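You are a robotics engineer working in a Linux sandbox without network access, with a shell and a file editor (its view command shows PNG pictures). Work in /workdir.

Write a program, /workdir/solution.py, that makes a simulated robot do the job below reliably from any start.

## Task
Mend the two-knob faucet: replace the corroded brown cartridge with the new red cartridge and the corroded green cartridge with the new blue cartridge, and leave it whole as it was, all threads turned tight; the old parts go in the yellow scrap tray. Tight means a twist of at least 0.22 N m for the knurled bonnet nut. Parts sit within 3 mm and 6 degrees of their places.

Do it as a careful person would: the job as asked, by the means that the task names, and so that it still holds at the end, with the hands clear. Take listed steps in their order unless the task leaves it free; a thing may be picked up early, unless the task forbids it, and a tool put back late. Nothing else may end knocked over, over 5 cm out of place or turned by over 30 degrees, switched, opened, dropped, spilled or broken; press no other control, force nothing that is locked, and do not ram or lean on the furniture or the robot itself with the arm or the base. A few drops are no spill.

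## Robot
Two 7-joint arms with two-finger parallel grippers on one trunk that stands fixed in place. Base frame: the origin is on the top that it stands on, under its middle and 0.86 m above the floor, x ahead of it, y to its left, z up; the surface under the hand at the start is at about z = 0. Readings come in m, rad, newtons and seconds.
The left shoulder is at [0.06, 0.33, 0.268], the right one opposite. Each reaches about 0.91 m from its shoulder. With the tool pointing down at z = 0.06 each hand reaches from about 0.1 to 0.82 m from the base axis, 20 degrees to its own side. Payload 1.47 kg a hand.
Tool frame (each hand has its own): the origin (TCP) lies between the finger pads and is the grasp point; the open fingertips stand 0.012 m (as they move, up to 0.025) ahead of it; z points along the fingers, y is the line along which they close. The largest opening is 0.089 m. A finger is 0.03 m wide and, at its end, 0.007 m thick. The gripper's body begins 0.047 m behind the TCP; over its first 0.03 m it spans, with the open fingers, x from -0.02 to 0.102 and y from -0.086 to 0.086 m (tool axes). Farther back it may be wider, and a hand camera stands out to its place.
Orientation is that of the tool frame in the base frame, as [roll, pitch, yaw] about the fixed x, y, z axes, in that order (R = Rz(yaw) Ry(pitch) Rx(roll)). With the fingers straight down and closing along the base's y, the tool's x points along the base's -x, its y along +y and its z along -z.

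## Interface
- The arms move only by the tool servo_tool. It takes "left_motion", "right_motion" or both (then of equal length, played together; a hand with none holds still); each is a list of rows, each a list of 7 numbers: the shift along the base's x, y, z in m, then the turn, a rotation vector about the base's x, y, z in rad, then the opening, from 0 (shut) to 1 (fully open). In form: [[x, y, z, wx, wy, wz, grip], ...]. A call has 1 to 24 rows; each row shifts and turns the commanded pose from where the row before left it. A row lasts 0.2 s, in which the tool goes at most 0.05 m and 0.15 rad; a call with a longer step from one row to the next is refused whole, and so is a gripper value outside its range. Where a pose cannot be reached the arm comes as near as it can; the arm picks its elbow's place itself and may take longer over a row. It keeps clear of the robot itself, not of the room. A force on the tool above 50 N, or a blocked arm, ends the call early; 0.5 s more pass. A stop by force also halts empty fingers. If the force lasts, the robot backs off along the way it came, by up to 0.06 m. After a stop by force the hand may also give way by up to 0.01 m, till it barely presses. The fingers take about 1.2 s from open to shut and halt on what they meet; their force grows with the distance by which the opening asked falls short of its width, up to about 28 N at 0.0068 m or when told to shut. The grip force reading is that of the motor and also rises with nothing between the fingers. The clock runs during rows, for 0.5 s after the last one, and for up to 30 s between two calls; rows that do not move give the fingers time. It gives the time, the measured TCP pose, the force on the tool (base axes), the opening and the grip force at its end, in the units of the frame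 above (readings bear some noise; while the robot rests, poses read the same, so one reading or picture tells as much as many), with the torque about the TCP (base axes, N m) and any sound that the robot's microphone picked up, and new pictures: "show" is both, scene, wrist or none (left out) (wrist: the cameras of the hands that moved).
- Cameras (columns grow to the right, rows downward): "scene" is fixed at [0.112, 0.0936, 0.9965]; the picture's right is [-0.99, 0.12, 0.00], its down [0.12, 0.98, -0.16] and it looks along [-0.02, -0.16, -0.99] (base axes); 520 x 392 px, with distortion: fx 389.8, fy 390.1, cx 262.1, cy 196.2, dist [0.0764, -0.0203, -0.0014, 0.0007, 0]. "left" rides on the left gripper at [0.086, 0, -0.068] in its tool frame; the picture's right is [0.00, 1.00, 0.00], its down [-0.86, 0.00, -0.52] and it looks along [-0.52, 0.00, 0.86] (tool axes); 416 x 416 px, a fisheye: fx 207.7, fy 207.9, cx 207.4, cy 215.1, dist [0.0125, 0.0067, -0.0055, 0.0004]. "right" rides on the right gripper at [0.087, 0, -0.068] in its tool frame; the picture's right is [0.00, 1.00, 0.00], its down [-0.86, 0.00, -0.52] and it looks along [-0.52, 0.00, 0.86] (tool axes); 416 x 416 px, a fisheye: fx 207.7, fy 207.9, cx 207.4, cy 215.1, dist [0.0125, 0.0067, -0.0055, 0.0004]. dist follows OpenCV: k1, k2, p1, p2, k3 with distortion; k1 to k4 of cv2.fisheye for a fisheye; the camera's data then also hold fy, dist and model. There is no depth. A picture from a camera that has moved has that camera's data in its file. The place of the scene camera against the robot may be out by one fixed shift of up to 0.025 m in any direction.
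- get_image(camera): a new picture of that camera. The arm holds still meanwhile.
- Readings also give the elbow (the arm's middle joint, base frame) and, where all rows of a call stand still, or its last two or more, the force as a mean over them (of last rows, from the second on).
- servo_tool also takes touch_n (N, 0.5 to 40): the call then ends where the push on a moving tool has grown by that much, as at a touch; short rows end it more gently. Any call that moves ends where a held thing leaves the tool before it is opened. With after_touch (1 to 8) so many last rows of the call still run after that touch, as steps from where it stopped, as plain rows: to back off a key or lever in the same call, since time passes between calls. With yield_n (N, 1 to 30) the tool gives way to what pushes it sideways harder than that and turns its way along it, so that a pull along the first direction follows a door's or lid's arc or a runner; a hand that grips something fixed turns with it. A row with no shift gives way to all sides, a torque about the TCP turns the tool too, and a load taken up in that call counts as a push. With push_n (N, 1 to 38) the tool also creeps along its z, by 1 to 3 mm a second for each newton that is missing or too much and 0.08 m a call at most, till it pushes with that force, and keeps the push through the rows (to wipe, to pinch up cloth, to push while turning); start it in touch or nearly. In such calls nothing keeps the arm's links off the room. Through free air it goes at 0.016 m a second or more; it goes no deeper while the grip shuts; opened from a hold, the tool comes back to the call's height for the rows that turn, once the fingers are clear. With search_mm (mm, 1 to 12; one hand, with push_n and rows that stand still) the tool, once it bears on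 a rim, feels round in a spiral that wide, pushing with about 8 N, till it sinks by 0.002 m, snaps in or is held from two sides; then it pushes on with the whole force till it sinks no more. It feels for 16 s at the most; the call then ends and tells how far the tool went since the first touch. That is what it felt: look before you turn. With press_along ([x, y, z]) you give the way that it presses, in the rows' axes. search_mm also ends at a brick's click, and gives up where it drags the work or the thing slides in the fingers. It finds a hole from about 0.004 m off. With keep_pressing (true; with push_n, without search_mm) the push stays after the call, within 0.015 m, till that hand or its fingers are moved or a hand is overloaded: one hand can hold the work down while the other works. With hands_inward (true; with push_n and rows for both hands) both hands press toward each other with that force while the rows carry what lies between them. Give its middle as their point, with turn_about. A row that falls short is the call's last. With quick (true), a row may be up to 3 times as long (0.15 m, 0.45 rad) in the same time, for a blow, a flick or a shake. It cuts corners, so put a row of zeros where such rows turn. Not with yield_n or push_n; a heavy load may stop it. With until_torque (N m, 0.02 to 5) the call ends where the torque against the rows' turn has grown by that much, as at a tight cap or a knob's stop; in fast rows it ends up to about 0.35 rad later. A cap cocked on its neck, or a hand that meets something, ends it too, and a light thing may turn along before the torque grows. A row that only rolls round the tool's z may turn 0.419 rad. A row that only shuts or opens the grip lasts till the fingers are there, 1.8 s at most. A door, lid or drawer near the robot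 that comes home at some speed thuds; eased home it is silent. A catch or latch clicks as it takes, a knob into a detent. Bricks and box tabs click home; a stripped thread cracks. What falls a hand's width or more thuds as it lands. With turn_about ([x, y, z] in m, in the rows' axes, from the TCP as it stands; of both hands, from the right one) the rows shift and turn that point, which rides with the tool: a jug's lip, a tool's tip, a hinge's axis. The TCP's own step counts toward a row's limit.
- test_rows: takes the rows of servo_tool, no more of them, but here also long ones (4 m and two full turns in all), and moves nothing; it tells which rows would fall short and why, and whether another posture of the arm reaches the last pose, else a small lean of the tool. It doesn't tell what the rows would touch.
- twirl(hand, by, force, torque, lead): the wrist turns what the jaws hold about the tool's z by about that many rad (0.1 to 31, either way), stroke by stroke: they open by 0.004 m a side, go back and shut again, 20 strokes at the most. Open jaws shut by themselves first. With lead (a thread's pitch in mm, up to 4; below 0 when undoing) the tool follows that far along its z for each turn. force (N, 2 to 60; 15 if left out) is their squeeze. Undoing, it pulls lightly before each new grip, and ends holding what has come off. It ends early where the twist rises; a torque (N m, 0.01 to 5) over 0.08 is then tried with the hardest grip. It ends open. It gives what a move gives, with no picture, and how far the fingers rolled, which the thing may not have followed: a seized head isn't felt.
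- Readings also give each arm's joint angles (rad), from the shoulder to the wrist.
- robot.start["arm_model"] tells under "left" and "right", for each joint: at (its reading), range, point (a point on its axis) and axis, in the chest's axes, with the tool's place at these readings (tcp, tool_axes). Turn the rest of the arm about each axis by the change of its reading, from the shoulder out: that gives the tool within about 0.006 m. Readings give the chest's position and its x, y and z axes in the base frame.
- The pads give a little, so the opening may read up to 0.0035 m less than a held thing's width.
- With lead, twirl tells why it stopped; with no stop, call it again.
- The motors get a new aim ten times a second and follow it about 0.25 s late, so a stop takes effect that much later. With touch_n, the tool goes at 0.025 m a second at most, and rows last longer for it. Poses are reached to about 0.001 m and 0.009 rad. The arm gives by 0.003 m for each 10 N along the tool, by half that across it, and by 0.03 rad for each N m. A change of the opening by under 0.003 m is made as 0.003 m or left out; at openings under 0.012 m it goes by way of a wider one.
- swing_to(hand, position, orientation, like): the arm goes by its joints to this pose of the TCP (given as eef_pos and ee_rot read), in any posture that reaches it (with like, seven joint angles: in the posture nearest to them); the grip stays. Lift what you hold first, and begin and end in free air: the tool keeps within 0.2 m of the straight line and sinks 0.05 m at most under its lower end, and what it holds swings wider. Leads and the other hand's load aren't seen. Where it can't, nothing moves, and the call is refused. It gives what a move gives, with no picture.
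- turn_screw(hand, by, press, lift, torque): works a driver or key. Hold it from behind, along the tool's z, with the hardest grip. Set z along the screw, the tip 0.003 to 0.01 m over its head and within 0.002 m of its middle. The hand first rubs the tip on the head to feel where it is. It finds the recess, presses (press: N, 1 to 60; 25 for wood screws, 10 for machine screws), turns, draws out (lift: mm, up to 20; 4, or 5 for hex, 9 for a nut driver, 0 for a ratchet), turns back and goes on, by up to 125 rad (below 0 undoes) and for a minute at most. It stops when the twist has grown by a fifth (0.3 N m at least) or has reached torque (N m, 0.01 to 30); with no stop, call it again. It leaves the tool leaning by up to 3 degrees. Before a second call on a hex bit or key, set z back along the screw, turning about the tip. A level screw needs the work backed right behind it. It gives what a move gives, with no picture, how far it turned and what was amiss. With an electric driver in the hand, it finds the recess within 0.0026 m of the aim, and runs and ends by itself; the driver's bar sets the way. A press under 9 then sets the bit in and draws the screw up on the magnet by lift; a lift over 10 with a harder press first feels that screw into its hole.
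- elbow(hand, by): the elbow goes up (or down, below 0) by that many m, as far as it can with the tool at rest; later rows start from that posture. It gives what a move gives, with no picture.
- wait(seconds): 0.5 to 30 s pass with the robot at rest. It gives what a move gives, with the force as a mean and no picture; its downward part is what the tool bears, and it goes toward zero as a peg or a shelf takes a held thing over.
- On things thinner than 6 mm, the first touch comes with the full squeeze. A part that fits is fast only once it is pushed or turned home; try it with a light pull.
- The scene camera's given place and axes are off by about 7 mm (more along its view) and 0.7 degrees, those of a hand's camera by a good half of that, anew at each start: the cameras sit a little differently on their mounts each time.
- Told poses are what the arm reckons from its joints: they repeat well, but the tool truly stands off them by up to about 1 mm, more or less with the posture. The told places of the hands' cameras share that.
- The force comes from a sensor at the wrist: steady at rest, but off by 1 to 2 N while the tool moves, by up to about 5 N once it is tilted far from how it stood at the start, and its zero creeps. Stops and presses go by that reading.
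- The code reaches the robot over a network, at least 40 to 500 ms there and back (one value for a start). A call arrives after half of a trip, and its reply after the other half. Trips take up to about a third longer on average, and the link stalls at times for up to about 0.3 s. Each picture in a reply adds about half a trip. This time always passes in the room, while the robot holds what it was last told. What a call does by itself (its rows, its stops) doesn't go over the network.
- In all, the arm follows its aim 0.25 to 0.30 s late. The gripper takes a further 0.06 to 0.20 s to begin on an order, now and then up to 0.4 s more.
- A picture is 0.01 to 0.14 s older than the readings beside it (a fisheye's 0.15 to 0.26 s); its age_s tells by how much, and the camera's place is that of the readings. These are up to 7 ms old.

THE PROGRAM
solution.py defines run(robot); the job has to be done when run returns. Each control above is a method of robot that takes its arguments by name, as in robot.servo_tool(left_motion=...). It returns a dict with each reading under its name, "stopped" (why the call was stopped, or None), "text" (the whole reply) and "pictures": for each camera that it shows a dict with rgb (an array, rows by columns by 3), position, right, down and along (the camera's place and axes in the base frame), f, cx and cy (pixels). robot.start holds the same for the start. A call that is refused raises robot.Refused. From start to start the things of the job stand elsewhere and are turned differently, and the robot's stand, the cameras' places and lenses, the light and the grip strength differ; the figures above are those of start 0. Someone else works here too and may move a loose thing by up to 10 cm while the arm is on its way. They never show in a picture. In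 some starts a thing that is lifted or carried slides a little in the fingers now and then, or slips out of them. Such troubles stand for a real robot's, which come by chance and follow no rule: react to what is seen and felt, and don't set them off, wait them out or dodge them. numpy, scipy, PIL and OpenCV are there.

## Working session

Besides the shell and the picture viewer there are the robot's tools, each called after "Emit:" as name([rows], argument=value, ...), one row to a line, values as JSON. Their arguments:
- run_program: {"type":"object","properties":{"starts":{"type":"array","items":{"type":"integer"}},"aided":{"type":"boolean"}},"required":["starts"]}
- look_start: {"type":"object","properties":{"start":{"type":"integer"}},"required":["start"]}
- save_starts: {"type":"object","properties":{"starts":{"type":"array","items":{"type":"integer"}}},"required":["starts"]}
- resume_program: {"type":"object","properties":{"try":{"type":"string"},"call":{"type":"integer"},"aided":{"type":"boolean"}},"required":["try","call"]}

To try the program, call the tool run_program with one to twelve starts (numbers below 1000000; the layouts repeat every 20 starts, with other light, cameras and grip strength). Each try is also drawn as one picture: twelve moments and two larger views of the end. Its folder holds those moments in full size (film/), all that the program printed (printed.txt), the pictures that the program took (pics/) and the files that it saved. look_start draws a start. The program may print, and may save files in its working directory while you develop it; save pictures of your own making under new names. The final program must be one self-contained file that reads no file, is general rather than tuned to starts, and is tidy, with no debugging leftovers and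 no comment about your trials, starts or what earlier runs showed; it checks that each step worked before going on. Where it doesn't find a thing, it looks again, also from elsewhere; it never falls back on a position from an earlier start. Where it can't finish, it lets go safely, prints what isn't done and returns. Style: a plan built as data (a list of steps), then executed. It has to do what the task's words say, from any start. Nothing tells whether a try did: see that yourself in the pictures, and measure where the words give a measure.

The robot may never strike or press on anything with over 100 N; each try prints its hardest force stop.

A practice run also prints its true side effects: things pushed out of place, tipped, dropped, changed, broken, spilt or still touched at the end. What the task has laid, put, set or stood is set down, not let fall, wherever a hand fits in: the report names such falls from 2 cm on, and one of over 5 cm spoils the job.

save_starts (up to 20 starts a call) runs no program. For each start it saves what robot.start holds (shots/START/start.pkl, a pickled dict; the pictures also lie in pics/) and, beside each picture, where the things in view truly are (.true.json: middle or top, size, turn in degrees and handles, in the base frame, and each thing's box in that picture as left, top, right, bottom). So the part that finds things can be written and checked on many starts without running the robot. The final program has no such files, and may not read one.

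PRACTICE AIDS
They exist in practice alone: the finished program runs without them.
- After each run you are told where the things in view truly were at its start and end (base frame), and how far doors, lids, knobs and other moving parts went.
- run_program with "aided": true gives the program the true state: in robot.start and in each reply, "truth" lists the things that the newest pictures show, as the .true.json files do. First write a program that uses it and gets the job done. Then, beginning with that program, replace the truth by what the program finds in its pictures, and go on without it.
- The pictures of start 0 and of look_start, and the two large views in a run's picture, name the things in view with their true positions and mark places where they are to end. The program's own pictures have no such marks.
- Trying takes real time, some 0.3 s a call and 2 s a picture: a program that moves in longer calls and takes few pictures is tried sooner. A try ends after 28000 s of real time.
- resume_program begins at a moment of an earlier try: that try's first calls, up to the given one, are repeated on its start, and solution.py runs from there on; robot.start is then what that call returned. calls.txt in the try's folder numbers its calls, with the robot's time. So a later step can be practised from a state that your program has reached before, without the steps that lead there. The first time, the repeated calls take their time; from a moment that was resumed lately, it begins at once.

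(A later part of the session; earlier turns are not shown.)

```bash
cd /workdir && cat src/6_handle*
```

```text
# ---------------------------------------------------------------- taking up and putting down

HOVER = 0.045

# Grips on the body of a lying cartridge: the hand's slant towards the stem, its roll, and a cost.
# The steeply slanted ones can stand it up at once; the others can only lay it down somewhere handier.
SIDE_GRIPS = [(slant, roll, 1.2 - slant if slant > least else 8) for roll, least in ((math.pi, 0.42), (0, 0.92))
              for slant in np.arange(-0.95, 1.2, 0.1)]


def side_grip(slant, roll):
    """The tool's pose in the axes of a lying cartridge, with the fingertips just clear of the surface."""
    rot = turn(LEFT, slant - math.pi / 2) @ down(roll)
    tips = vec(0.0078 - 0.015 * abs(math.sin(slant)), 0, 0.005 + 0.015 * math.cos(slant))
    return Pose(tips - 0.025 * rot[:, 2], rot)


def top_grip(part, yaw):
    return Pose(part.kind.grip, down(yaw))


class Handler(Finder):
    """Takes parts up and puts them down."""

    def grips(self, part, hands=None):
        """The ways to take a part as it stands or lies; hands holds a cost for each hand."""
        if part.lies:
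            grips = [(side_grip(slant, roll), cost) for slant, roll, cost in SIDE_GRIPS]
        elif part.kind.name == "cover":
            grips = [(top_grip(part, yaw), 0) for yaw in (0, math.pi)]
        else:
            grips = [(top_grip(part, yaw), 4 * (part.kind.name == "knob") * abs(math.cos(yaw))) for yaw in around(24)]
        return [Option(arm, part.pose @ grip, cost + (hands[arm] if hands else 0) + 4 * (arm is part.balked))
                for arm in self.arms for grip, cost in grips]

    def hands_for(self, part, places, but):
        """For each hand, how awkward it would be to stand a part at the handiest of these places."""
        relief, hand = self.relief(but), hand_points(part.kind.opening)
        return {arm: min(20, *(cost + self.strain(arm, pose @ top_grip(part, yaw), hand, relief)
                               for pose, cost in places for yaw in around(4))) for arm in self.arms}

    def lower_around(self, arm, part, pose):
        """Lower the open fingers to a pose round a part."""
        arm.move(Pose(at_height(pose.pos, min(arm.aim.pos[2], pose.pos[2] + HOVER)), pose.rot))
        arm.trim()
        if arm.move(pose, touch_n=5)["stopped"]:
            if arm.pos[2] > pose.pos[2] + 0.004:
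                raise Trouble(f"the fingers met something on their way round the {part.name}")
            arm.rise(0.0015)
        else:
            arm.trim()

    def shut_on(self, arm, part):
        """Shut the jaws, and check that the part is between them."""
        arm.jaws(0)
        if abs(arm.gap - part.width) > 0.0065:
            if arm.gap < part.width:
                part.place = None
            raise Trouble(f"the jaws did not close on the {part.name}")

    def hold(self, arm, part):
        """Note that a part now rides with the hand, midway between the jaws."""
        pos, rot = arm.pose.inverse() @ part.pose
        arm.load, arm.load_pose, arm.load_gap = part, Pose(pos * (1, 0, 1), rot), arm.gap
        part.place = "hand"

    def lift(self, arm, by, **options):
        arm.rise(by, **options)
        self.check_load(arm)

    def holder_of(self, part):
        return next((arm for arm in self.arms if arm.load is part), None)

    def approach(self, part, hands):
        """Bring a hand over a loose part, with narrower jaws where it is hemmed in."""
        with suppress(NoWay):
            return self.reach(self.grips(part, hands), HOVER, part.kind.opening, but=[part])
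        return self.reach(self.grips(part, hands), HOVER, (part.kind.opening + part.width) / 2, but=[part])

    def take_up(self, part, hands=None):
        """Take a loose part up, wherever it has got to; give the hand that holds it.

        Glare can hide a part from the hand that hovers over it, so it is enough that it is found again in its place.
        """
        doubted = None
        for _ in range(4):
            if part.place is None:
                self.locate(part)
            arm, pose, _ = self.approach(part, hands)
            grip, part.place = part.pose.inverse() @ pose, None
            if self.confirm(arm, part) or (doubted and apart(doubted.pos, part.pose.pos) < 0.008):
                self.lower_around(arm, part, part.pose @ grip)
                self.shut_on(arm, part)
                self.hold(arm, part)
                self.lift(arm, 0.02, step=0.01)
                return arm
            doubted = part.pose
        raise Trouble(f"the {part.name} is not where it was seen")

    def pick(self, part, hands=None):
        """Take a loose part up; where no hand gets at it, first put its neighbours somewhere else."""
        with suppress(NoWay):
            return self.take_up(part, hands)
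        loose = [other for other in self.parts.values() if other is not part and other.place == "bench"
                 and other.kind.name != "tray" and not self.in_tray(other.pose.pos)]
        for other in sorted(loose, key=lambda other: apart(other.pose.pos, part.pose.pos)):
            if apart(other.pose.pos, part.pose.pos) < 0.15:
                with suppress(NoWay):
                    self.take_up(other)
                self.park(other, away_from=[part.pose.pos])
                with suppress(NoWay):
                    return self.take_up(part, hands)
        raise NoWay(f"no hand gets at the {part.name}")

    def spots(self, part, away_from):
        """Poses at which a part could stand free on the board or the table, with their costs, best first."""
        fitted = [self.faucet(solid + (0, 0, 0.044)) for solid in self.parts["cover"].kind.solids]
        relief = Relief(TRUNK + self.keep_out + self.solids(but=[part]) + fitted)
        clearance = cv2.distanceTransform((relief.grids[0] < 0.02).astype(np.uint8), cv2.DIST_L2, 5) * relief.CELL
        is_cover = part.kind.name == "cover"
        base = block((-0.036, 0.036), (-0.086, 0.086), (0, 0)) if is_cover else disc(part.points[:, 0].max() + 0.012, 0)
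        grid = self.faucet(block((-0.2, 0.08), (-0.44, 0.28), (0, 0), pitch=0.01))
        spots = []
        for yaw in around(4) if is_cover else (0,):
            rot = self.faucet.rot @ turn(UP, yaw)
            ground = relief.under(grid[:, None] + base @ rot.T)
            cells = relief.cells(grid[:, None] + part.points @ rot.T)
            for pos, heights, room in zip(grid, ground, clearance[cells[..., 1], cells[..., 0]].min(1)):
                if np.ptp(heights) == 0 and room > 0.012:
                    cost = (40 * max(0, 0.06 - room) + 20 * max(0, 0.23 - pos[0]) + 0.3 * abs(yaw)
                            + 3 * apart(pos, self.seat(part).pos) + (heights[0] == 0 and not is_cover)
                            + sum(3 for point in away_from if apart(pos, point) < 0.12))
                    spots.append((Pose(at_height(pos, heights[0]), rot), cost))
        chosen = []
        for pose, cost in sorted(spots, key=lambda spot: spot[1]):
            if len(chosen) < 30 and all(apart(pose.pos, other.pos) > 0.035 or pose.rot is not other.rot
                                        for other, _ in chosen):
                chosen.append((pose, cost))
        return chosen

    def lying_places(self, part, spots):
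        """Poses in which a cartridge could lie at these spots so that it is easy to stand up, with their costs."""
        relief, hand = self.relief(), hand_points(part.kind.opening)
        for spot, cost in spots[:10]:
            for heading in around(8):
                pose = Pose(spot.pos, lean(math.pi / 2, heading)) @ upright((-0.0103, 0, -0.0135))
                if relief.room(pose(part.points) + 0.001 * UP, 0.01) > 0:
                    yield pose, 20 + cost + min(self.strain(arm, pose @ side_grip(slant, roll), hand, relief)
                                                for arm in self.arms for slant, roll in ((0.55, math.pi), (1.05, 0)))

    def carry(self, arm, places, hover, but=()):
        """Bring the held part over the handiest of these poses; give the tool's pose for it."""
        options = [Option(arm, pose @ arm.load_pose.inverse(), cost) for pose, cost in places]
        try:
            return self.reach(options, hover, arm.load.kind.opening, but).pose
        except NoWay:
            arm.load.balked = arm
            raise

    def set_down(self, arm, pose):
        """Lower the held part till it stands, and let go of it."""
        part = arm.load
        arm.move(pose.raised(0.02))
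        touched = arm.move(pose.raised(-0.02), touch_n=2.5)["stopped"]
        self.check_load(arm)
        if not touched or arm.pos[2] > pose.pos[2] + 0.014:
            if touched:
                self.keep_out.append(arm.pose(arm.load_pose(part.points)))
            raise Trouble(f"the {part.name} did not come down on the surface")
        part.pose = Pose(at_height(arm.pos, pose.pos[2]), pose.rot) @ arm.load_pose
        self.let_go(arm, "bench")

    def let_go(self, arm, place):
        """Open the jaws and rise clear of the part."""
        part, arm.load = arm.load, None
        part.place = place
        arm.jaws(part.kind.opening)
        arm.rise(HOVER, step=0.02)

    def park(self, part, away_from=()):
        """Stand a part that is in a hand at a free spot, or find one that has got lost."""
        if part.place == "hand":
            arm, spots = self.holder_of(part), self.spots(part, away_from)
            if part.kind.name == "cover":
                places = spots
            else:
                places = [(spot @ upright((0, 0, 0), yaw), cost) for spot, cost in spots for yaw in around(12)]
            if part.lies:
                places += self.lying_places(part, spots)
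            self.set_down(arm, self.carry(arm, places, 0.025))
            if not self.confirm(arm, part):
                part.place = None
        if part.place is None:
            self.locate(part)

    def stand_up(self, part):
        """Get a cartridge to stand on its foot, where a hand can take it from above."""
        self.park(part)
        tried = []
        while part.lies:
            if len(tried) == 5:
                raise Trouble(f"the {part.name} does not stay upright")
            tried.append(part.pose.pos)
            self.pick(part)
            self.park(part, away_from=tried[1:])

    def back_off(self):
        """After trouble, bring both hands up into free air; one that holds nothing loose opens first."""
        for arm in self.arms:
            with suppress(Trouble):
                self.check_load(arm)
            if arm.pos[2] < 0.17:
                if not arm.load and arm.asked_gap == 0 and arm.gap > 0.005:
                    arm.jaws(min(FULL_GAP, arm.gap + 0.012))
                if arm.load and apart(arm.pos, self.faucet.pos) < 0.07:
                    arm.slide(0.03, 20)
                arm.move(Pose(at_height(arm.pos, 0.18), arm.aim.rot), step=0.02)
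```

```bash
cd /workdir && cat src/7_job*; cat dev/build.sh; cat dev/L; ls dev
```

```text
# ---------------------------------------------------------------- the work on the faucet

STROKE = 5.2            # rad that the wrist turns a nut with one grip
LEAD = 0.00024          # m that a nut moves for each rad
TIGHT = 0.36            # N m at the wrist, well over the 0.22 that are asked


class Plumber(Handler):
    """The steps of the job; each can be begun again from whatever state a failed attempt has left."""

    def take_hold(self, part, hands=None):
        """Grip a part on its seat; give the hand."""
        arm, pose, _ = self.reach(self.grips(part, hands), HOVER, part.kind.opening, but=self.fitted(part))
        self.lower_around(arm, part, pose)
        self.shut_on(arm, part)
        return arm

    def fitted(self, part):
        """A part, with those on its valve that lie between the fingers when it is gripped."""
        return [part] + [other for other in self.parts.values()
                         if other.side == part.side and other.place == "seat" and other.kind.name == "cartridge"]

    def hold_board(self, arm):
        """Poise a hand over its own side of the faucet: over the knob, or else astride the bare stem."""
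        on_knob = self.parts["red knob" if arm.sign > 0 else "blue knob"].place == "seat"
        rot = self.faucet.rot @ turn(AHEAD, -arm.sign * 0.45) @ down(-arm.sign * math.pi / 2)
        spot = self.faucet((0, arm.sign * VALVE, 0.122) if on_knob else (0, arm.sign * (VALVE + 0.004), 0.089))
        pose = Pose(spot - rot @ (0.015, 0, 0.025), rot)
        self.rest(self.other(arm))
        arm.prepare_jaws(0.0 if on_knob else 0.022)
        if not self.travel(arm, pose.raised(0.035), [pose]):
            raise NoWay("no hand finds a way to hold the faucet down")
        arm.move(pose.raised(0.006))

    def pull_off(self, part):
        """Pull a knob or a stuck cartridge off while the other hand holds the faucet down."""
        self.sight_faucet()
        arm = self.arms[part.side > 0]
        helper, grip = self.other(arm), top_grip(part, -arm.sign * math.pi / 2)
        self.hold_board(helper)
        arm.prepare_jaws(part.kind.opening)
        if not self.travel(arm, (part.pose @ grip).raised(HOVER), [part.pose @ grip]):
            raise NoWay(f"no hand finds a way to the {part.name}")
        if part.kind.name == "knob":
            self.confirm(arm, part)
        self.lower_around(arm, part, part.pose @ grip)
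        try:
            if not helper.rise(-0.025, touch_n=3)["stopped"]:
                raise Trouble("the helping hand did not find the faucet")
            helper.stay(6, push_n=25, keep_pressing=True, press_along=[0, 0, -1])
            self.shut_on(arm, part)
            self.hold(arm, part)
            self.draw(arm, 42)
        finally:
            helper.path([helper.pose.raised(0.04), Pose(helper.pos + (0, helper.sign * 0.15, 0.1), helper.aim.rot)])

    def draw(self, arm, most):
        """Draw the held part straight up off its seat, with no more than this force."""
        part, clear = arm.load, arm.pos[2] + 0.03
        arm.slide(0.034, most)
        self.check_load(arm)
        if arm.pos[2] < clear or arm.force[2] < -6:
            arm.slide(clear - 0.03 - arm.pos[2], 20)
            self.leave_seated(arm)
            raise Stuck(f"the {part.name} does not come off")

    def lift_cover(self, cover):
        arm = self.take_hold(cover)
        self.hold(arm, cover)
        self.lift(arm, 0.08, step=0.012)

    def unscrew(self, nut):
        """Undo a nut stroke by stroke, till a light tug shows that it is free, and lift it over the stem."""
        self.sight_faucet()
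        arm = self.take_hold(nut)
        for stroke in range(8):
            self.regrip(arm, nut, 1, min(stroke * STROKE * LEAD, 0.005))
            arm.roll(STROKE, 1.4 * STROKE * LEAD)
            arm.rise(0.003)
            if arm.force[2] > -2.5:
                nut.pose = upright(at_height(arm.pos, arm.pos[2] - nut.kind.grip[2]))
                self.hold(arm, nut)
                return self.lift(arm, 0.05, step=0.012)
        raise Trouble(f"the {nut.name} does not come off")

    def regrip(self, arm, nut, way, height):
        """Open, wind the wrist back for a stroke in this direction, and grip the nut at a height above its seat."""
        pos = self.seat(nut)(nut.kind.grip) + (height - 0.0015) * UP
        arm.jaws(nut.kind.opening)
        arm.move(Pose(pos, levelled(arm.aim.rot)))
        arm.wind_back(way)
        arm.trim()
        self.shut_on(arm, nut)

    def pull_cartridge(self, cartridge, hands=None):
        """Draw a cartridge out; call on the other hand if the faucet would rise with it."""
        self.sight_faucet()
        arm = self.take_hold(cartridge, hands)
        self.hold(arm, cartridge)
        try:
            self.draw(arm, 13)
        except Stuck:
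            self.pull_off(cartridge)

    def take_off(self, part):
        """Take a part off the faucet and stand it aside."""
        if part.place == "seat":
            {"knob": self.pull_off, "cover": self.lift_cover, "nut": self.unscrew,
             "cartridge": self.pull_cartridge}[part.kind.name](part)
        self.park(part)

    def scrapped(self):
        """The parts that are in the tray."""
        return [part for part in self.parts.values() if part.place == "bench" and part.kind.name != "tray"
                and self.in_tray(part.pose(part.points.mean(0)))]

    def tray_places(self):
        """The free poses in which a cartridge can stand in the tray."""
        tray, taken = self.parts["tray"], [part.pose(part.points.mean(0)) for part in self.scrapped()]
        spots = [tray.pose((x, y, TRAY_FLOOR)) for x in (-0.012, 0.012) for y in (-0.027, 0.027)]
        return [(upright(spot, yaw), sum(8 for other in taken if apart(spot, other) < 0.035))
                for spot in spots for yaw in around(12)]

    def scrap(self, old):
        """Draw an old cartridge out and stand it in the tray."""
        tray = self.parts["tray"]
        self.park(tray)
        hands = self.hands_for(old, self.tray_places(), but=[tray])
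        if old.place == "seat":
            self.pull_cartridge(old, hands)
        else:
            self.park(old)
            if old in self.scrapped():
                return
            self.stand_up(old)
            self.pick(old, hands)
        arm, contents = self.holder_of(old), self.scrapped()
        pose = tray.pose.inverse() @ self.carry(arm, self.tray_places(), 0.08, but=[tray])
        if not self.confirm(arm, tray):
            for part in (tray, *contents):
                self.locate(part)
            pose = tray.pose.inverse() @ self.carry(arm, self.tray_places(), 0.08, but=[tray])
        self.set_down(arm, tray.pose @ pose)
        if not self.confirm(arm, old):
            self.locate(old)
        if old not in self.scrapped():
            raise Trouble(f"the {old.name} is not in the tray")

    def bring(self, part, yaws, hover):
        """Fetch a loose part and hold it over its seat; give the hand and its pose once the part is down."""
        self.park(part)
        self.sight_faucet()
        places = [(self.seat(part) @ upright((0, 0, 0), yaw), cost) for yaw, cost in yaws]
        arm = self.pick(part, self.hands_for(part, places, but=self.fitted(part)))
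        return arm, self.carry(arm, places, hover, but=self.fitted(part))

    def feel_in(self, arm, pose, within, slack=0.0):
        """Lower the held part, feeling for the way in, till it is within this much of its seat, or nearly."""
        arm.trim()
        arm.move(pose.raised(-0.004), touch_n=2.5)
        for _ in range(2):
            self.check_load(arm)
            if arm.pos[2] > pose.pos[2] + within:
                arm.stay(3, push_n=8, search_mm=3)
        self.check_load(arm)
        if arm.pos[2] > pose.pos[2] + within + slack:
            raise Trouble(f"the {arm.load.name} does not go onto its seat")

    def leave_seated(self, arm):
        arm.load.pose = self.seat(arm.load)
        self.let_go(arm, "seat")

    def press(self, part):
        """Press on a seated part's top with shut fingers; give how far it then stands proud, and what was heard."""
        top = self.seat(part)((0, 0, part.points[:, 2].max() + tip_reach(0)))
        options = [Option(arm, Pose(top, down(yaw))) for arm in self.arms for yaw in around(12)]
        arm, pose, _ = self.reach(options, 0.03, 0.0, but=[part])
        arm.trim()
        arm.move(pose.raised(-0.006), touch_n=3)
        heard = arm.slide(-0.02, 35)
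        proud = arm.pos[2] - pose.pos[2]
        arm.move(pose.raised(0.04))
        return proud, heard

    def insert(self, new):
        """Put a new cartridge into its valve and press it home."""
        if new.place != "seat":
            self.stand_up(new)
            arm, pose = self.bring(new, [(yaw, 0) for yaw in around(12)], 0.04)
            self.feel_in(arm, pose, 0.023)
            arm.slide(pose.pos[2] - 0.002 - arm.pos[2], 28)
            self.leave_seated(arm)
        if abs(self.press(new)[0]) > 0.002:
            self.take_off(new)
            raise Trouble(f"the {new.name} does not sit home")

    def screw_on(self, nut):
        """Set a nut on its thread, run it down and turn it tight."""
        self.take_off(nut)
        arm, pose = self.bring(nut, [(yaw, 0) for yaw in around(12)], 0.062)
        arm.wind_back(-1)
        pose = Pose(self.seat(nut).pos - arm.aim.rot @ arm.load_pose.pos, arm.aim.rot)
        arm.move(Pose(at_height(pose.pos, arm.aim.pos[2]), pose.rot))
        self.feel_in(arm, pose, 0.006, slack=0.012)
        arm.load, nut.place, nut.pose = None, "seat", self.seat(nut)
        for stroke in range(7):
            if stroke or arm.sign * arm.joints[6] < 2.5:
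                self.regrip(arm, nut, -1, max(0.004 - stroke * STROKE * LEAD, 0))
            if "torque" in (arm.roll(-STROKE, until_torque=0.15, push_n=3)["stopped"] or ""):
                break
        if stroke < 2:
            raise Trouble(f"the {nut.name} jams before it is down")
        if self.tighten(arm, nut) < 0.3:
            raise Trouble(f"the {nut.name} does not get tight")
        arm.jaws(nut.kind.opening)
        arm.rise(0.06, step=0.02)

    def tighten(self, arm, nut):
        """Turn a run-down nut in small steps; give the greatest twist that it took."""
        self.regrip(arm, nut, -1, -0.001)
        twist = 0.0
        for _ in range(40):
            arm.roll(-0.03)
            twist = max(twist, arm.torque[2])
            if twist >= TIGHT:
                break
        return twist

    def fit_cover(self, cover):
        """Lower the cover over the stems, and centre it in its play."""
        self.take_off(cover)
        arm, pose = self.bring(cover, [(0, 0)], 0.082)
        self.feel_in(arm, pose, 0.003)
        arm.move(Pose(at_height(pose.pos, arm.pos[2] + 0.0005), pose.rot), touch_n=4)
        self.leave_seated(arm)

    def fit_knob(self, knob):
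        """Set a knob on its stem and press it till it snaps on."""
        if knob.place != "seat":
            arm, pose = self.bring(knob, [(yaw, 4 * abs(yaw)) for yaw in around(24)], 0.036)
            self.feel_in(arm, pose, 0.012)
            self.leave_seated(arm)
        proud, heard = self.press(knob)
        if abs(proud) > 0.002 or not ("snap" in heard or self.is_fast(knob)):
            self.take_off(knob)
            raise Trouble(f"the {knob.name} does not snap on")

    def is_fast(self, knob):
        """Try a seated knob with a light pull."""
        arm = self.take_hold(knob)
        before = arm.force[2]
        arm.rise(0.002)
        pull = before - arm.force[2]
        arm.rise(-0.002)
        arm.jaws(knob.kind.opening)
        arm.rise(HOVER, step=0.02)
        return pull > 2

    def withdraw(self):
        """Put down what a hand still holds, and take the hands away."""
        for arm in self.arms:
            if arm.load:
                self.park(arm.load)
        for arm in self.arms:
            self.rest(arm)


PLAN = [
    ("survey",),
    ("stand_up", "red cartridge"), ("stand_up", "blue cartridge"),
    ("take_off", "blue knob"), ("take_off", "red knob"), ("take_off", "cover"),
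    ("take_off", "red nut"), ("scrap", "brown cartridge"), ("insert", "red cartridge"), ("screw_on", "red nut"),
    ("take_off", "blue nut"), ("scrap", "green cartridge"), ("insert", "blue cartridge"), ("screw_on", "blue nut"),
    ("fit_cover", "cover"), ("fit_knob", "red knob"), ("fit_knob", "blue knob"),
    ("sight_faucet",), ("withdraw",),
]
ATTEMPTS = 7


def attempt(plumber, action, *names):
    """Do one step, backing off and beginning it again after trouble; tell whether it got done."""
    for _ in range(ATTEMPTS):
        try:
            getattr(plumber, action)(*(plumber.parts[name] for name in names))
            return True
        except (Trouble, plumber.robot.Refused) as trouble:
            print(f"{action} {' '.join(names)}: {trouble}")
            with suppress(Trouble, plumber.robot.Refused):
                plumber.back_off()
    return False


def run(robot):
    plumber = Plumber(robot)
    for done, step in enumerate(PLAN):
        if not attempt(plumber, *step):
            attempt(plumber, "withdraw")
            print("Not done:", "; ".join(" ".join(step) for step in PLAN[done:]))
            return
    print("The faucet is mended.")
#!/bin/bash
# build.sh final | build.sh [python assignments...]
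cd /workdir
if [ "$1" = final ]; then cat src/[1-7]_*.py > solution.py; else (cat src/[1-7]_*.py dev/layer.py; for a in "$@"; do echo "$a"; done) > solution.py; fi
python3 -m py_compile solution.py && python3 -m pyflakes solution.py 2>/dev/null; wc -l solution.py
#!/bin/bash
# L run [from-pattern]: compact log
sed -n "/${2:-.}/,\$p" /workdir/runs/$1/log.txt | sed -e 's/ cpu[0-9]*$//; s/\[ /[/g; s/ \]/]/g; s/\([^ ]\)  */\1 /g; s/stopped in row [0-9]* ([a-z]* hand): //; s/ttilt/tt/; s/tyaw/ty/; s/would fall short/FS/; s/the arm would meet the robot.s body/BODY/; s/no clear posture reaches the last pose from here/noposture/' | cut -c1-${W:-200}
L
all.pkl
board.py
build.sh
cal009.pkl
collect.py
core.py
dbg.py
e.py
ed.py
exp1.py
exp10.py
exp11.py
exp12.py
exp13.py
exp2.py
exp3.py
exp4.py
exp5.py
exp6.py
exp7.py
exp8.py
exp9.py
layer.py
lg.sh
lib0.py
m.png
mont.py
off.py
ol.py
p1.py
pk.py
sc0.png
sc1.png
sc2.png
sc3.png
t1.py
t2.py
t3.py
view.py
vw.py
```

```bash
cd /workdir && cat dev/layer.py dev/ol.py dev/ed.py; ls runs | tail -20
```

```text
# ================================================================ practice layer
import pickle, time, traceback, functools, os, sys
np.set_printoptions(precision=4, suppress=True, linewidth=250, legacy='1.25')
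LOG = open('log.txt', 'a', buffering=1)
def log(*a): print(*a, file=LOG)
DEPTH = [0]; NCALL = [0]; NVIEW = [0]; TRUTH = {}; B = [None]
TN = {'cover': 'chrome spout cover', 'tray': 'yellow scrap tray', 'red knob': 'red faucet knob', 'blue knob': 'blue faucet knob',
      'red nut': 'knurled bonnet nut', 'blue nut': 'knurled bonnet nut', 'red cartridge': 'new red cartridge', 'blue cartridge': 'new blue cartridge',
      'brown cartridge': 'corroded brown cartridge', 'green cartridge': 'corroded green cartridge'}
MID = {'cover': (-0.034, 0, 0.052), 'tray': (0, 0, 0.011), 'knob': (0, 0, 0.016), 'nut': (0, 0, 0.0085), 'cartridge': (0, 0, 0.03)}
def ind(): return '  ' * DEPTH[0]
def true_of(part, near):
    c = [t for t in B[0].readings.get('truth') or [] if t['name'] == TN[part.name]]
    return min(c, key=lambda t: np.linalg.norm(vec(*t['centre']) - near)) if c else None
def err(part, pose):
    if pose is None: return 'no pose'
    m = pose(MID[part.kind.name]); t = true_of(part, m)
    s = '%s tilt %.0f' % (np.round(m, 3), math.degrees(pose.tilt))
    return s + (' ERR %s ttilt %s tyaw %s' % (np.round((m - t['centre']) * 1000, 1), t.get('tilt'), t.get('yaw')) if t else '')
class Spy:
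    def __init__(self, robot): self.r = robot; self.start = robot.start; self.Refused = robot.Refused
    def __getattr__(self, name):
        def f(**k):
            try: reply = getattr(self.r, name)(**k)
            except self.r.Refused as e:
                log(ind(), 'REFUSED', name, e); raise
            NCALL[0] += 1
            if name == 'test_rows':
                if 'fall short' in reply['text']: log(ind(), '  test:', reply['text'][:200].replace('\n', ' '))
            elif name not in ('wait', 'get_image'):
                h = 'left' if 'left_motion' in k or k.get('hand') == 'left' else 'right'
                rows = np.array(k.get(h + '_motion', [[0] * 7]))
                extra = [x for x in reply['text'].split('\n') if not x.startswith(('left_', 'right_', 'chest', 'time', 'stopped', 'taken', 'stops so', 'left joints', 'right joints'))]
                st = (reply['stopped'] or '').replace('the force on the tool changed by as much as was asked', 'TOUCH').split('; the commanded')[0]
                if QUIET[0] is not None:
                    F = reply[h + '_wrist_force']; QUIET[0].append('%.0f:%.0f/%.0f%s' % (reply[h + '_eef_pos'][2] * 1000, F[2], math.hypot(*F[:2]), '!' + st[:40] + str(extra)[:60] if st or extra else ''))
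                else: log(ind(), '#%d' % NCALL[0], h[0], 't%.0f' % reply['time'], name if name != 'servo_tool' else '', len(rows), {a: b for a, b in k.items() if 'motion' not in a} or '',
                    np.array(reply[h + '_eef_pos']), 'j7 %.2f' % reply[h + '_joint angles'][6], 'F', reply[h + '_wrist_force'], 'Tz', reply[h + '_ft_torque'][2], 'g', reply[h + '_finger_gap'], st[:150], str(extra)[:200] if extra else '')
            return reply
        return f
def trace(cls, name, after=None):
    inner = getattr(cls, name)
    @functools.wraps(inner)
    def outer(self, *a, **k):
        desc = ' '.join(x.name if isinstance(x, Part) else x.side if isinstance(x, Arm) else x if isinstance(x, str) else '' for x in a)
        log(ind() + '>', name, desc, 'cpu%.0f' % time.process_time()); DEPTH[0] += 1
        try: out = inner(self, *a, **k)
        except Trouble as e:
            log(ind(), 'TROUBLE', e); raise
        finally: DEPTH[0] -= 1
        if after: log(ind() + '<', name, after(self, out, *a))
        return out
    setattr(cls, name, outer)
def ferr(b, *_):
    t = [t for t in b.readings.get('truth') or [] if t['name'] == 'faucet body']
    return '%s yaw %.3f' % (b.faucet.pos, rotvec(b.faucet.rot)[2]) + (' ERR %s tyaw %s' % (np.round((b.faucet.pos - t[0]['centre'])[:2] * 1000, 1), t[0]['yaw']) if t else '')
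LAST = [None]
_view = Arm.view
def view(self):
    v = _view(self); NVIEW[0] += 1; LAST[0] = v
    pickle.dump({'pic': v.picture, 'rot': v.tool, 'pos': self.pos, 'side': self.side, 'err': self.camera_error, 'gains': self.camera_gains, 'gap': self.gap,
                 'truth': self.readings.get('truth'), 'faucet': B[0].faucet and tuple(B[0].faucet),
                 'parts': {n: (p.place, p.pose and tuple(p.pose)) for n, p in B[0].parts.items()}}, open('v%03d.pkl' % NVIEW[0], 'wb'))
    log(ind(), 'view', NVIEW[0], ('HELD ' + self.load.name + ' ' + err(self.load, self.pose @ self.load_pose)) if self.load else '')
    return v
Arm.view = view
for n in ('survey', 'stand_up', 'take_off', 'scrap', 'insert', 'screw_on', 'fit_cover', 'fit_knob', 'withdraw', 'draw', 'pull_off', 'take_up', 'pick', 'park', 'set_down', 'take_hold', 'hold_board',
          'lower_around', 'bring', 'feel_in', 'regrip', 'back_off', 'rest'):
    if n != 'rest': trace(Plumber, n)
for n in ('tighten', 'is_fast'): trace(Plumber, n, lambda b, out, *a: out)
trace(Plumber, 'press', lambda b, out, *a: (round(out[0], 4), 'snap' in out[1]))
trace(Plumber, 'sight_faucet', ferr)
trace(Plumber, 'calibrate', lambda b, out, arm, views: '%s cam %s gains %s' % (ferr(b), np.round(arm.camera_error * 1000, 1), np.round(arm.camera_gains, 2)))
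trace(Plumber, 'locate', lambda b, out, part: err(part, part.pose))
trace(Plumber, 'ranked', lambda b, out, part, views: [('%.2f' % b.rating(part, views, p), err(part, p)) for p in out])
trace(Plumber, 'confirm', lambda b, out, arm, part: (out, 'q %.2f' % LAST[0].quality(part.kind.marks, part.pose), err(part, part.pose)))
_travel = Bench.travel
def travel(self, arm, goal, then=()):
    n = NCALL[0]; ok = _travel(self, arm, goal, then)
    if not ok and NCALL[0] > n: log(ind(), 'noway', arm.side, goal.pos, 'wrist', goal((0, 0, -0.25)), 'x', np.round(goal.rot[:, 0], 1))
    return ok
Bench.travel = travel
_feel = Plumber.feel_in
def feel_in(self, arm, pose, within, **k):
    arm.view(); t = [t for t in self.readings.get('truth') or [] if t['name'] == 'faucet body']
    log(ind(), 'FAUCET', ferr(self)); return _feel(self, arm, pose, within, **k)
Plumber.feel_in = feel_in
_slide = Arm.slide
QUIET = [None]
def slide(self, by, most):
    QUIET[0] = []; z = self.pos
    try: return _slide(self, by, most)
    finally:
        q, QUIET[0] = QUIET[0], None
        log(ind(), '#%d' % NCALL[0], self.side[0], 'SLIDE', round(by, 4), most, z, '->', self.pos, 'g', self.gap, ' '.join(q))
Arm.slide = slide
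def save_state(b, index):
    pickle.dump({'index': index, 'calls': NCALL[0], 'faucet': b.faucet and tuple(b.faucet), 'keep_out': b.keep_out, 'model': b.readings['arm_model'],
                 'parts': {n: (p.place, p.pose and tuple(p.pose)) for n, p in b.parts.items()},
                 'without': [(v.picture, v.tool, v.gains, v.origin, v.axes) for v in b.parts['cover'].views_without] if index == 1 else None,
                 'arms': [dict(aim=tuple(a.aim), asked_gap=a.asked_gap, camera_error=a.camera_error, camera_gains=a.camera_gains, resting=a.resting) for a in b.arms]},
                open('state%02d.pkl' % index, 'wb'))
_attempt = attempt
def attempt(plumber, *step):
    B[0] = plumber
    if step in FULL_PLAN: save_state(plumber, FULL_PLAN.index(step))
    log('=====', step, 'calls', NCALL[0], 't', plumber.readings['time'], 'real', time.strftime('%H:%M:%S'))
    return _attempt(plumber, *step)
FULL_PLAN = list(PLAN)
_run = run
def run(robot):
    global PLAN
    spy = Spy(robot)
    if globals().get('RESUME'):
        st = pickle.load(open(RESUME, 'rb')); spy.start = dict(robot.start, arm_model=st['model']); NCALL[0] = st['calls']
        PLAN = PLAN[st['index']:]; init = Plumber.__init__
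        def again(b, r):
            init(b, r); b.faucet, b.keep_out = Pose(*st['faucet']), st['keep_out']
            s1 = pickle.load(open(RESUME[:-6] + '01.pkl', 'rb')); W = []
            for pic, tool, g, o, ax in s1.get('without') or []:
                W.append(View(pic, tool, gains=g)); W[-1].origin, W[-1].axes = o, ax
            for p in b.parts.values():
                if p.place == 'seat': p.views_without = W
            for n, (place, pose) in st['parts'].items(): b.parts[n].place, b.parts[n].pose = place.replace('tray', 'bench') if place else None, pose and Pose(*pose)
            for a, d in zip(b.arms, st['arms']): a.__dict__.update(d); a.aim = Pose(*a.aim)
        Plumber.__init__ = again
    if globals().get('STEPS'): PLAN = STEPS
    if globals().get('UNTIL'): PLAN = [s for s in PLAN if FULL_PLAN.index(s) < UNTIL]
    try: _run(spy)
    except Exception:
        traceback.print_exc(); traceback.print_exc(file=LOG)
    log('END', time.strftime('%H:%M:%S'))
import pickle,time,json,glob,os,sys
for f in sorted(glob.glob('/workdir/src/[1-7]_*.py')): exec(compile(open(f).read(),f,'exec'))
np.set_printoptions(precision=4,suppress=True,linewidth=200,legacy='1.25')
class Fake:
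    Refused=RuntimeError
    def __init__(s,n): s.start=pickle.load(open(f'/workdir/shots/{n%20}/start.pkl','rb'))
def load(run,cls=None):
    n=int(run.split('start')[-1]); D=pickle.load(open(f'/workdir/runs/{run}/views.pkl','rb')); T=D['truth']
    b=(cls or Finder)(Fake(n)); V=D['views']
    vs=[View(d['pic'],d['rot']) for d in V]
    p=b.faucet_in(vs[:2]) or b.faucet_in(vs[:2]+vs[-4:]); b.set_faucet(p); out=[]; b.est=[]
    for arm in b.arms[::-1]:
        out+=b.calibrate(arm,[v for v,d in zip(vs,V) if d['tag'] in ('cal','sweep','start') and d['side']==arm.side]); b.est.append(b.faucet)
    return b,out,T
RUNS=['015_start0','015_start4']+[os.path.basename(r) for r in sorted(glob.glob('/workdir/runs/016_*'))]

def overlay(view,marks,pose,half=30,z=5,line=True):
    c=np.round(view.project(pose(marks[0].points.mean(0)))).astype(int); M=np.array([[z,0,-(c[0]-half)*z+0.],[0,z,-(c[1]-half)*z]])
    im=cv2.warpAffine(np.clip(view.picture['rgb']*view.gains,0,255).astype(np.uint8),M,(2*half*z,)*2,flags=cv2.INTER_CUBIC)[:,:,::-1].copy()
    for m in marks:
        if m.weight>=0 and line: cv2.polylines(im,[cv2.convexHull(np.round(view.project(pose(m.points))*z+M[:,2]).astype(np.int32))],True,(0,255,0),1)
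    cv2.putText(im,'%.2f'%view.quality(marks,pose),(2,12),0,0.45,(255,255,0),1)
    return im
def sheet(ims,cols):
    while len(ims)%cols: ims.append(np.zeros_like(ims[0]))
    cv2.imwrite('/workdir/dev/m.png',np.vstack([np.hstack(ims[i:i+cols]) for i in range(0,len(ims),cols)]))
_ALL=None
def quick(run,cls=None):
    global _ALL
    if _ALL is None: _ALL=pickle.load(open('/workdir/dev/all.pkl','rb'))
    D=_ALL[run]; b=(cls or Finder)(Fake(int(run.split('start')[-1]))); b.set_faucet(Pose(*D['faucet']))
    for a,(e,g) in zip(b.arms,D['err']): a.camera_error,a.camera_gains=e,g
    return b,[View(p,t,*D['err'][s]) for (p,t),s in zip(D['views'],D['sides'])],D['T']
def state(run,index,joints=None):
    st=pickle.load(open(f'/workdir/runs/{run}/state{index:02d}.pkl','rb')); f=Fake(int(run.split('start')[-1])); f.start['arm_model']=st['model']
    b=Plumber(f); b.faucet,b.keep_out=Pose(*st['faucet']),st['keep_out']
    for n,(place,pose) in st['parts'].items(): b.parts[n].place,b.parts[n].pose=place,pose and Pose(*pose)
    for a,d in zip(b.arms,st['arms']):
        a.__dict__.update(d); a.aim=Pose(*a.aim); q=a.chain.posture(a.aim)
        if q is not None: b.readings[a.side+'_joint angles']=q
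    return b
def vload(run,i):
    d=pickle.load(open(f'/workdir/runs/{run}/v{i:03d}.pkl','rb')); v=View(d['pic'],d['rot'],d['err'],d['gains']); v.d=d; return v
def without(b,run):
    W=[]
    for pic,tool,g,o,ax in pickle.load(open(f'/workdir/runs/{run}/state01.pkl','rb'))['without']:
        W.append(View(pic,tool,gains=g)); W[-1].origin,W[-1].axes=o,ax
    for p in b.parts.values():
        if 'red c' not in p.name and 'blue c' not in p.name and p.name!='tray': p.views_without=W
def sub(f,a,b):
    f='/workdir/src/'+f; s=open(f).read(); assert s.count(a)==1,(f,s.count(a),a); open(f,'w').write(s.replace(a,b))
def between(f,a,b,new):
    f='/workdir/src/'+f; s=open(f).read(); assert s.count(a)==1,(f,s.count(a),a); i=s.index(a); j=s.index(b,i+1) if b else len(s); open(f,'w').write(s[:i]+new+s[j:])
025_start57
025_start58
025_start59
026_start41
027_start41
028_start41
029_start41
030_start41
031_start42
031_start43
031_start44
031_start45
031_start46
031_start47
031_start48
031_start50
031_start51
031_start53
031_start54
031_start56
```

```bash
cd /workdir && grep -n "=====\|TROUBLE\|force" runs/031_start45/log.txt | cut -c1-220 | head -60
```

```text
1:===== ('survey',) calls 0 t 0.0 real 22:45:40
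106:===== ('stand_up', 'red cartridge') calls 147 t 203.0 real 22:49:47
158:===== ('stand_up', 'blue cartridge') calls 186 t 252.7 real 22:50:51
161:===== ('take_off', 'blue knob') calls 186 t 252.7 real 22:50:51
210:===== ('take_off', 'red knob') calls 245 t 335.2 real 22:53:08
248:     TROUBLE the red knob slipped out of the fingers
249:   TROUBLE the red knob slipped out of the fingers
265:===== ('take_off', 'cover') calls 308 t 427.6 real 22:55:46
301:===== ('take_off', 'red nut') calls 342 t 481.1 real 22:56:50
364:===== ('scrap', 'brown cartridge') calls 398 t 572.7 real 22:59:16
385:     TROUBLE the brown cartridge does not come off
412:       #466 l SLIDE 0.034 42 [0.2851 0.0697 0.107 ] -> [0.2871 0.0671 0.1425] g 0.0148 107:-6/1 107:-13/3 110:-13/1 112:-15/1 114:-16/0 117:-16/1 124:-16/2 128:-14/2 130:-15/1 142:-0/0!stopped in row 1 (right hand): 
429:===== ('insert', 'red cartridge') calls 481 t 674.0 real 23:01:57
473:===== ('screw_on', 'red nut') calls 536 t 753.0 real 23:04:25
560:===== ('take_off', 'blue nut') calls 611 t 860.0 real 23:08:02
622:===== ('scrap', 'green cartridge') calls 666 t 936.4 real 23:10:20
645:     TROUBLE the green cartridge does not come off
671:       #749 r SLIDE 0.034 42 [ 0.2866 -0.0303  0.107 ] -> [ 0.2873 -0.0257  0.1414] g 0.008 107:-0/1!stopped in row 1 (left hand): the held t[] 107:-5/1 107:-3/1!stopped in row 1 (left hand): the held t[] 108:-8/1 11
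672:       TROUBLE the green cartridge slipped out of the fingers
674:     TROUBLE the green cartridge slipped out of the fingers
675:   TROUBLE the green cartridge slipped out of the fingers
703:     TROUBLE the green cartridge does not come off
756:===== ('insert', 'blue cartridge') calls 859 t 1183.0 real 23:16:41
803:===== ('screw_on', 'blue nut') calls 923 t 1251.5 real 23:18:30
883:===== ('fit_cover', 'cover') calls 991 t 1355.4 real 23:21:34
923:===== ('fit_knob', 'red knob') calls 1025 t 1416.5 real 23:23:06
966:===== ('fit_knob', 'blue knob') calls 1070 t 1473.1 real 23:24:25
1040:===== ('sight_faucet',) calls 1154 t 1613.5 real 23:27:35
1048:===== ('withdraw',) calls 1163 t 1622.9 real 23:27:46
```

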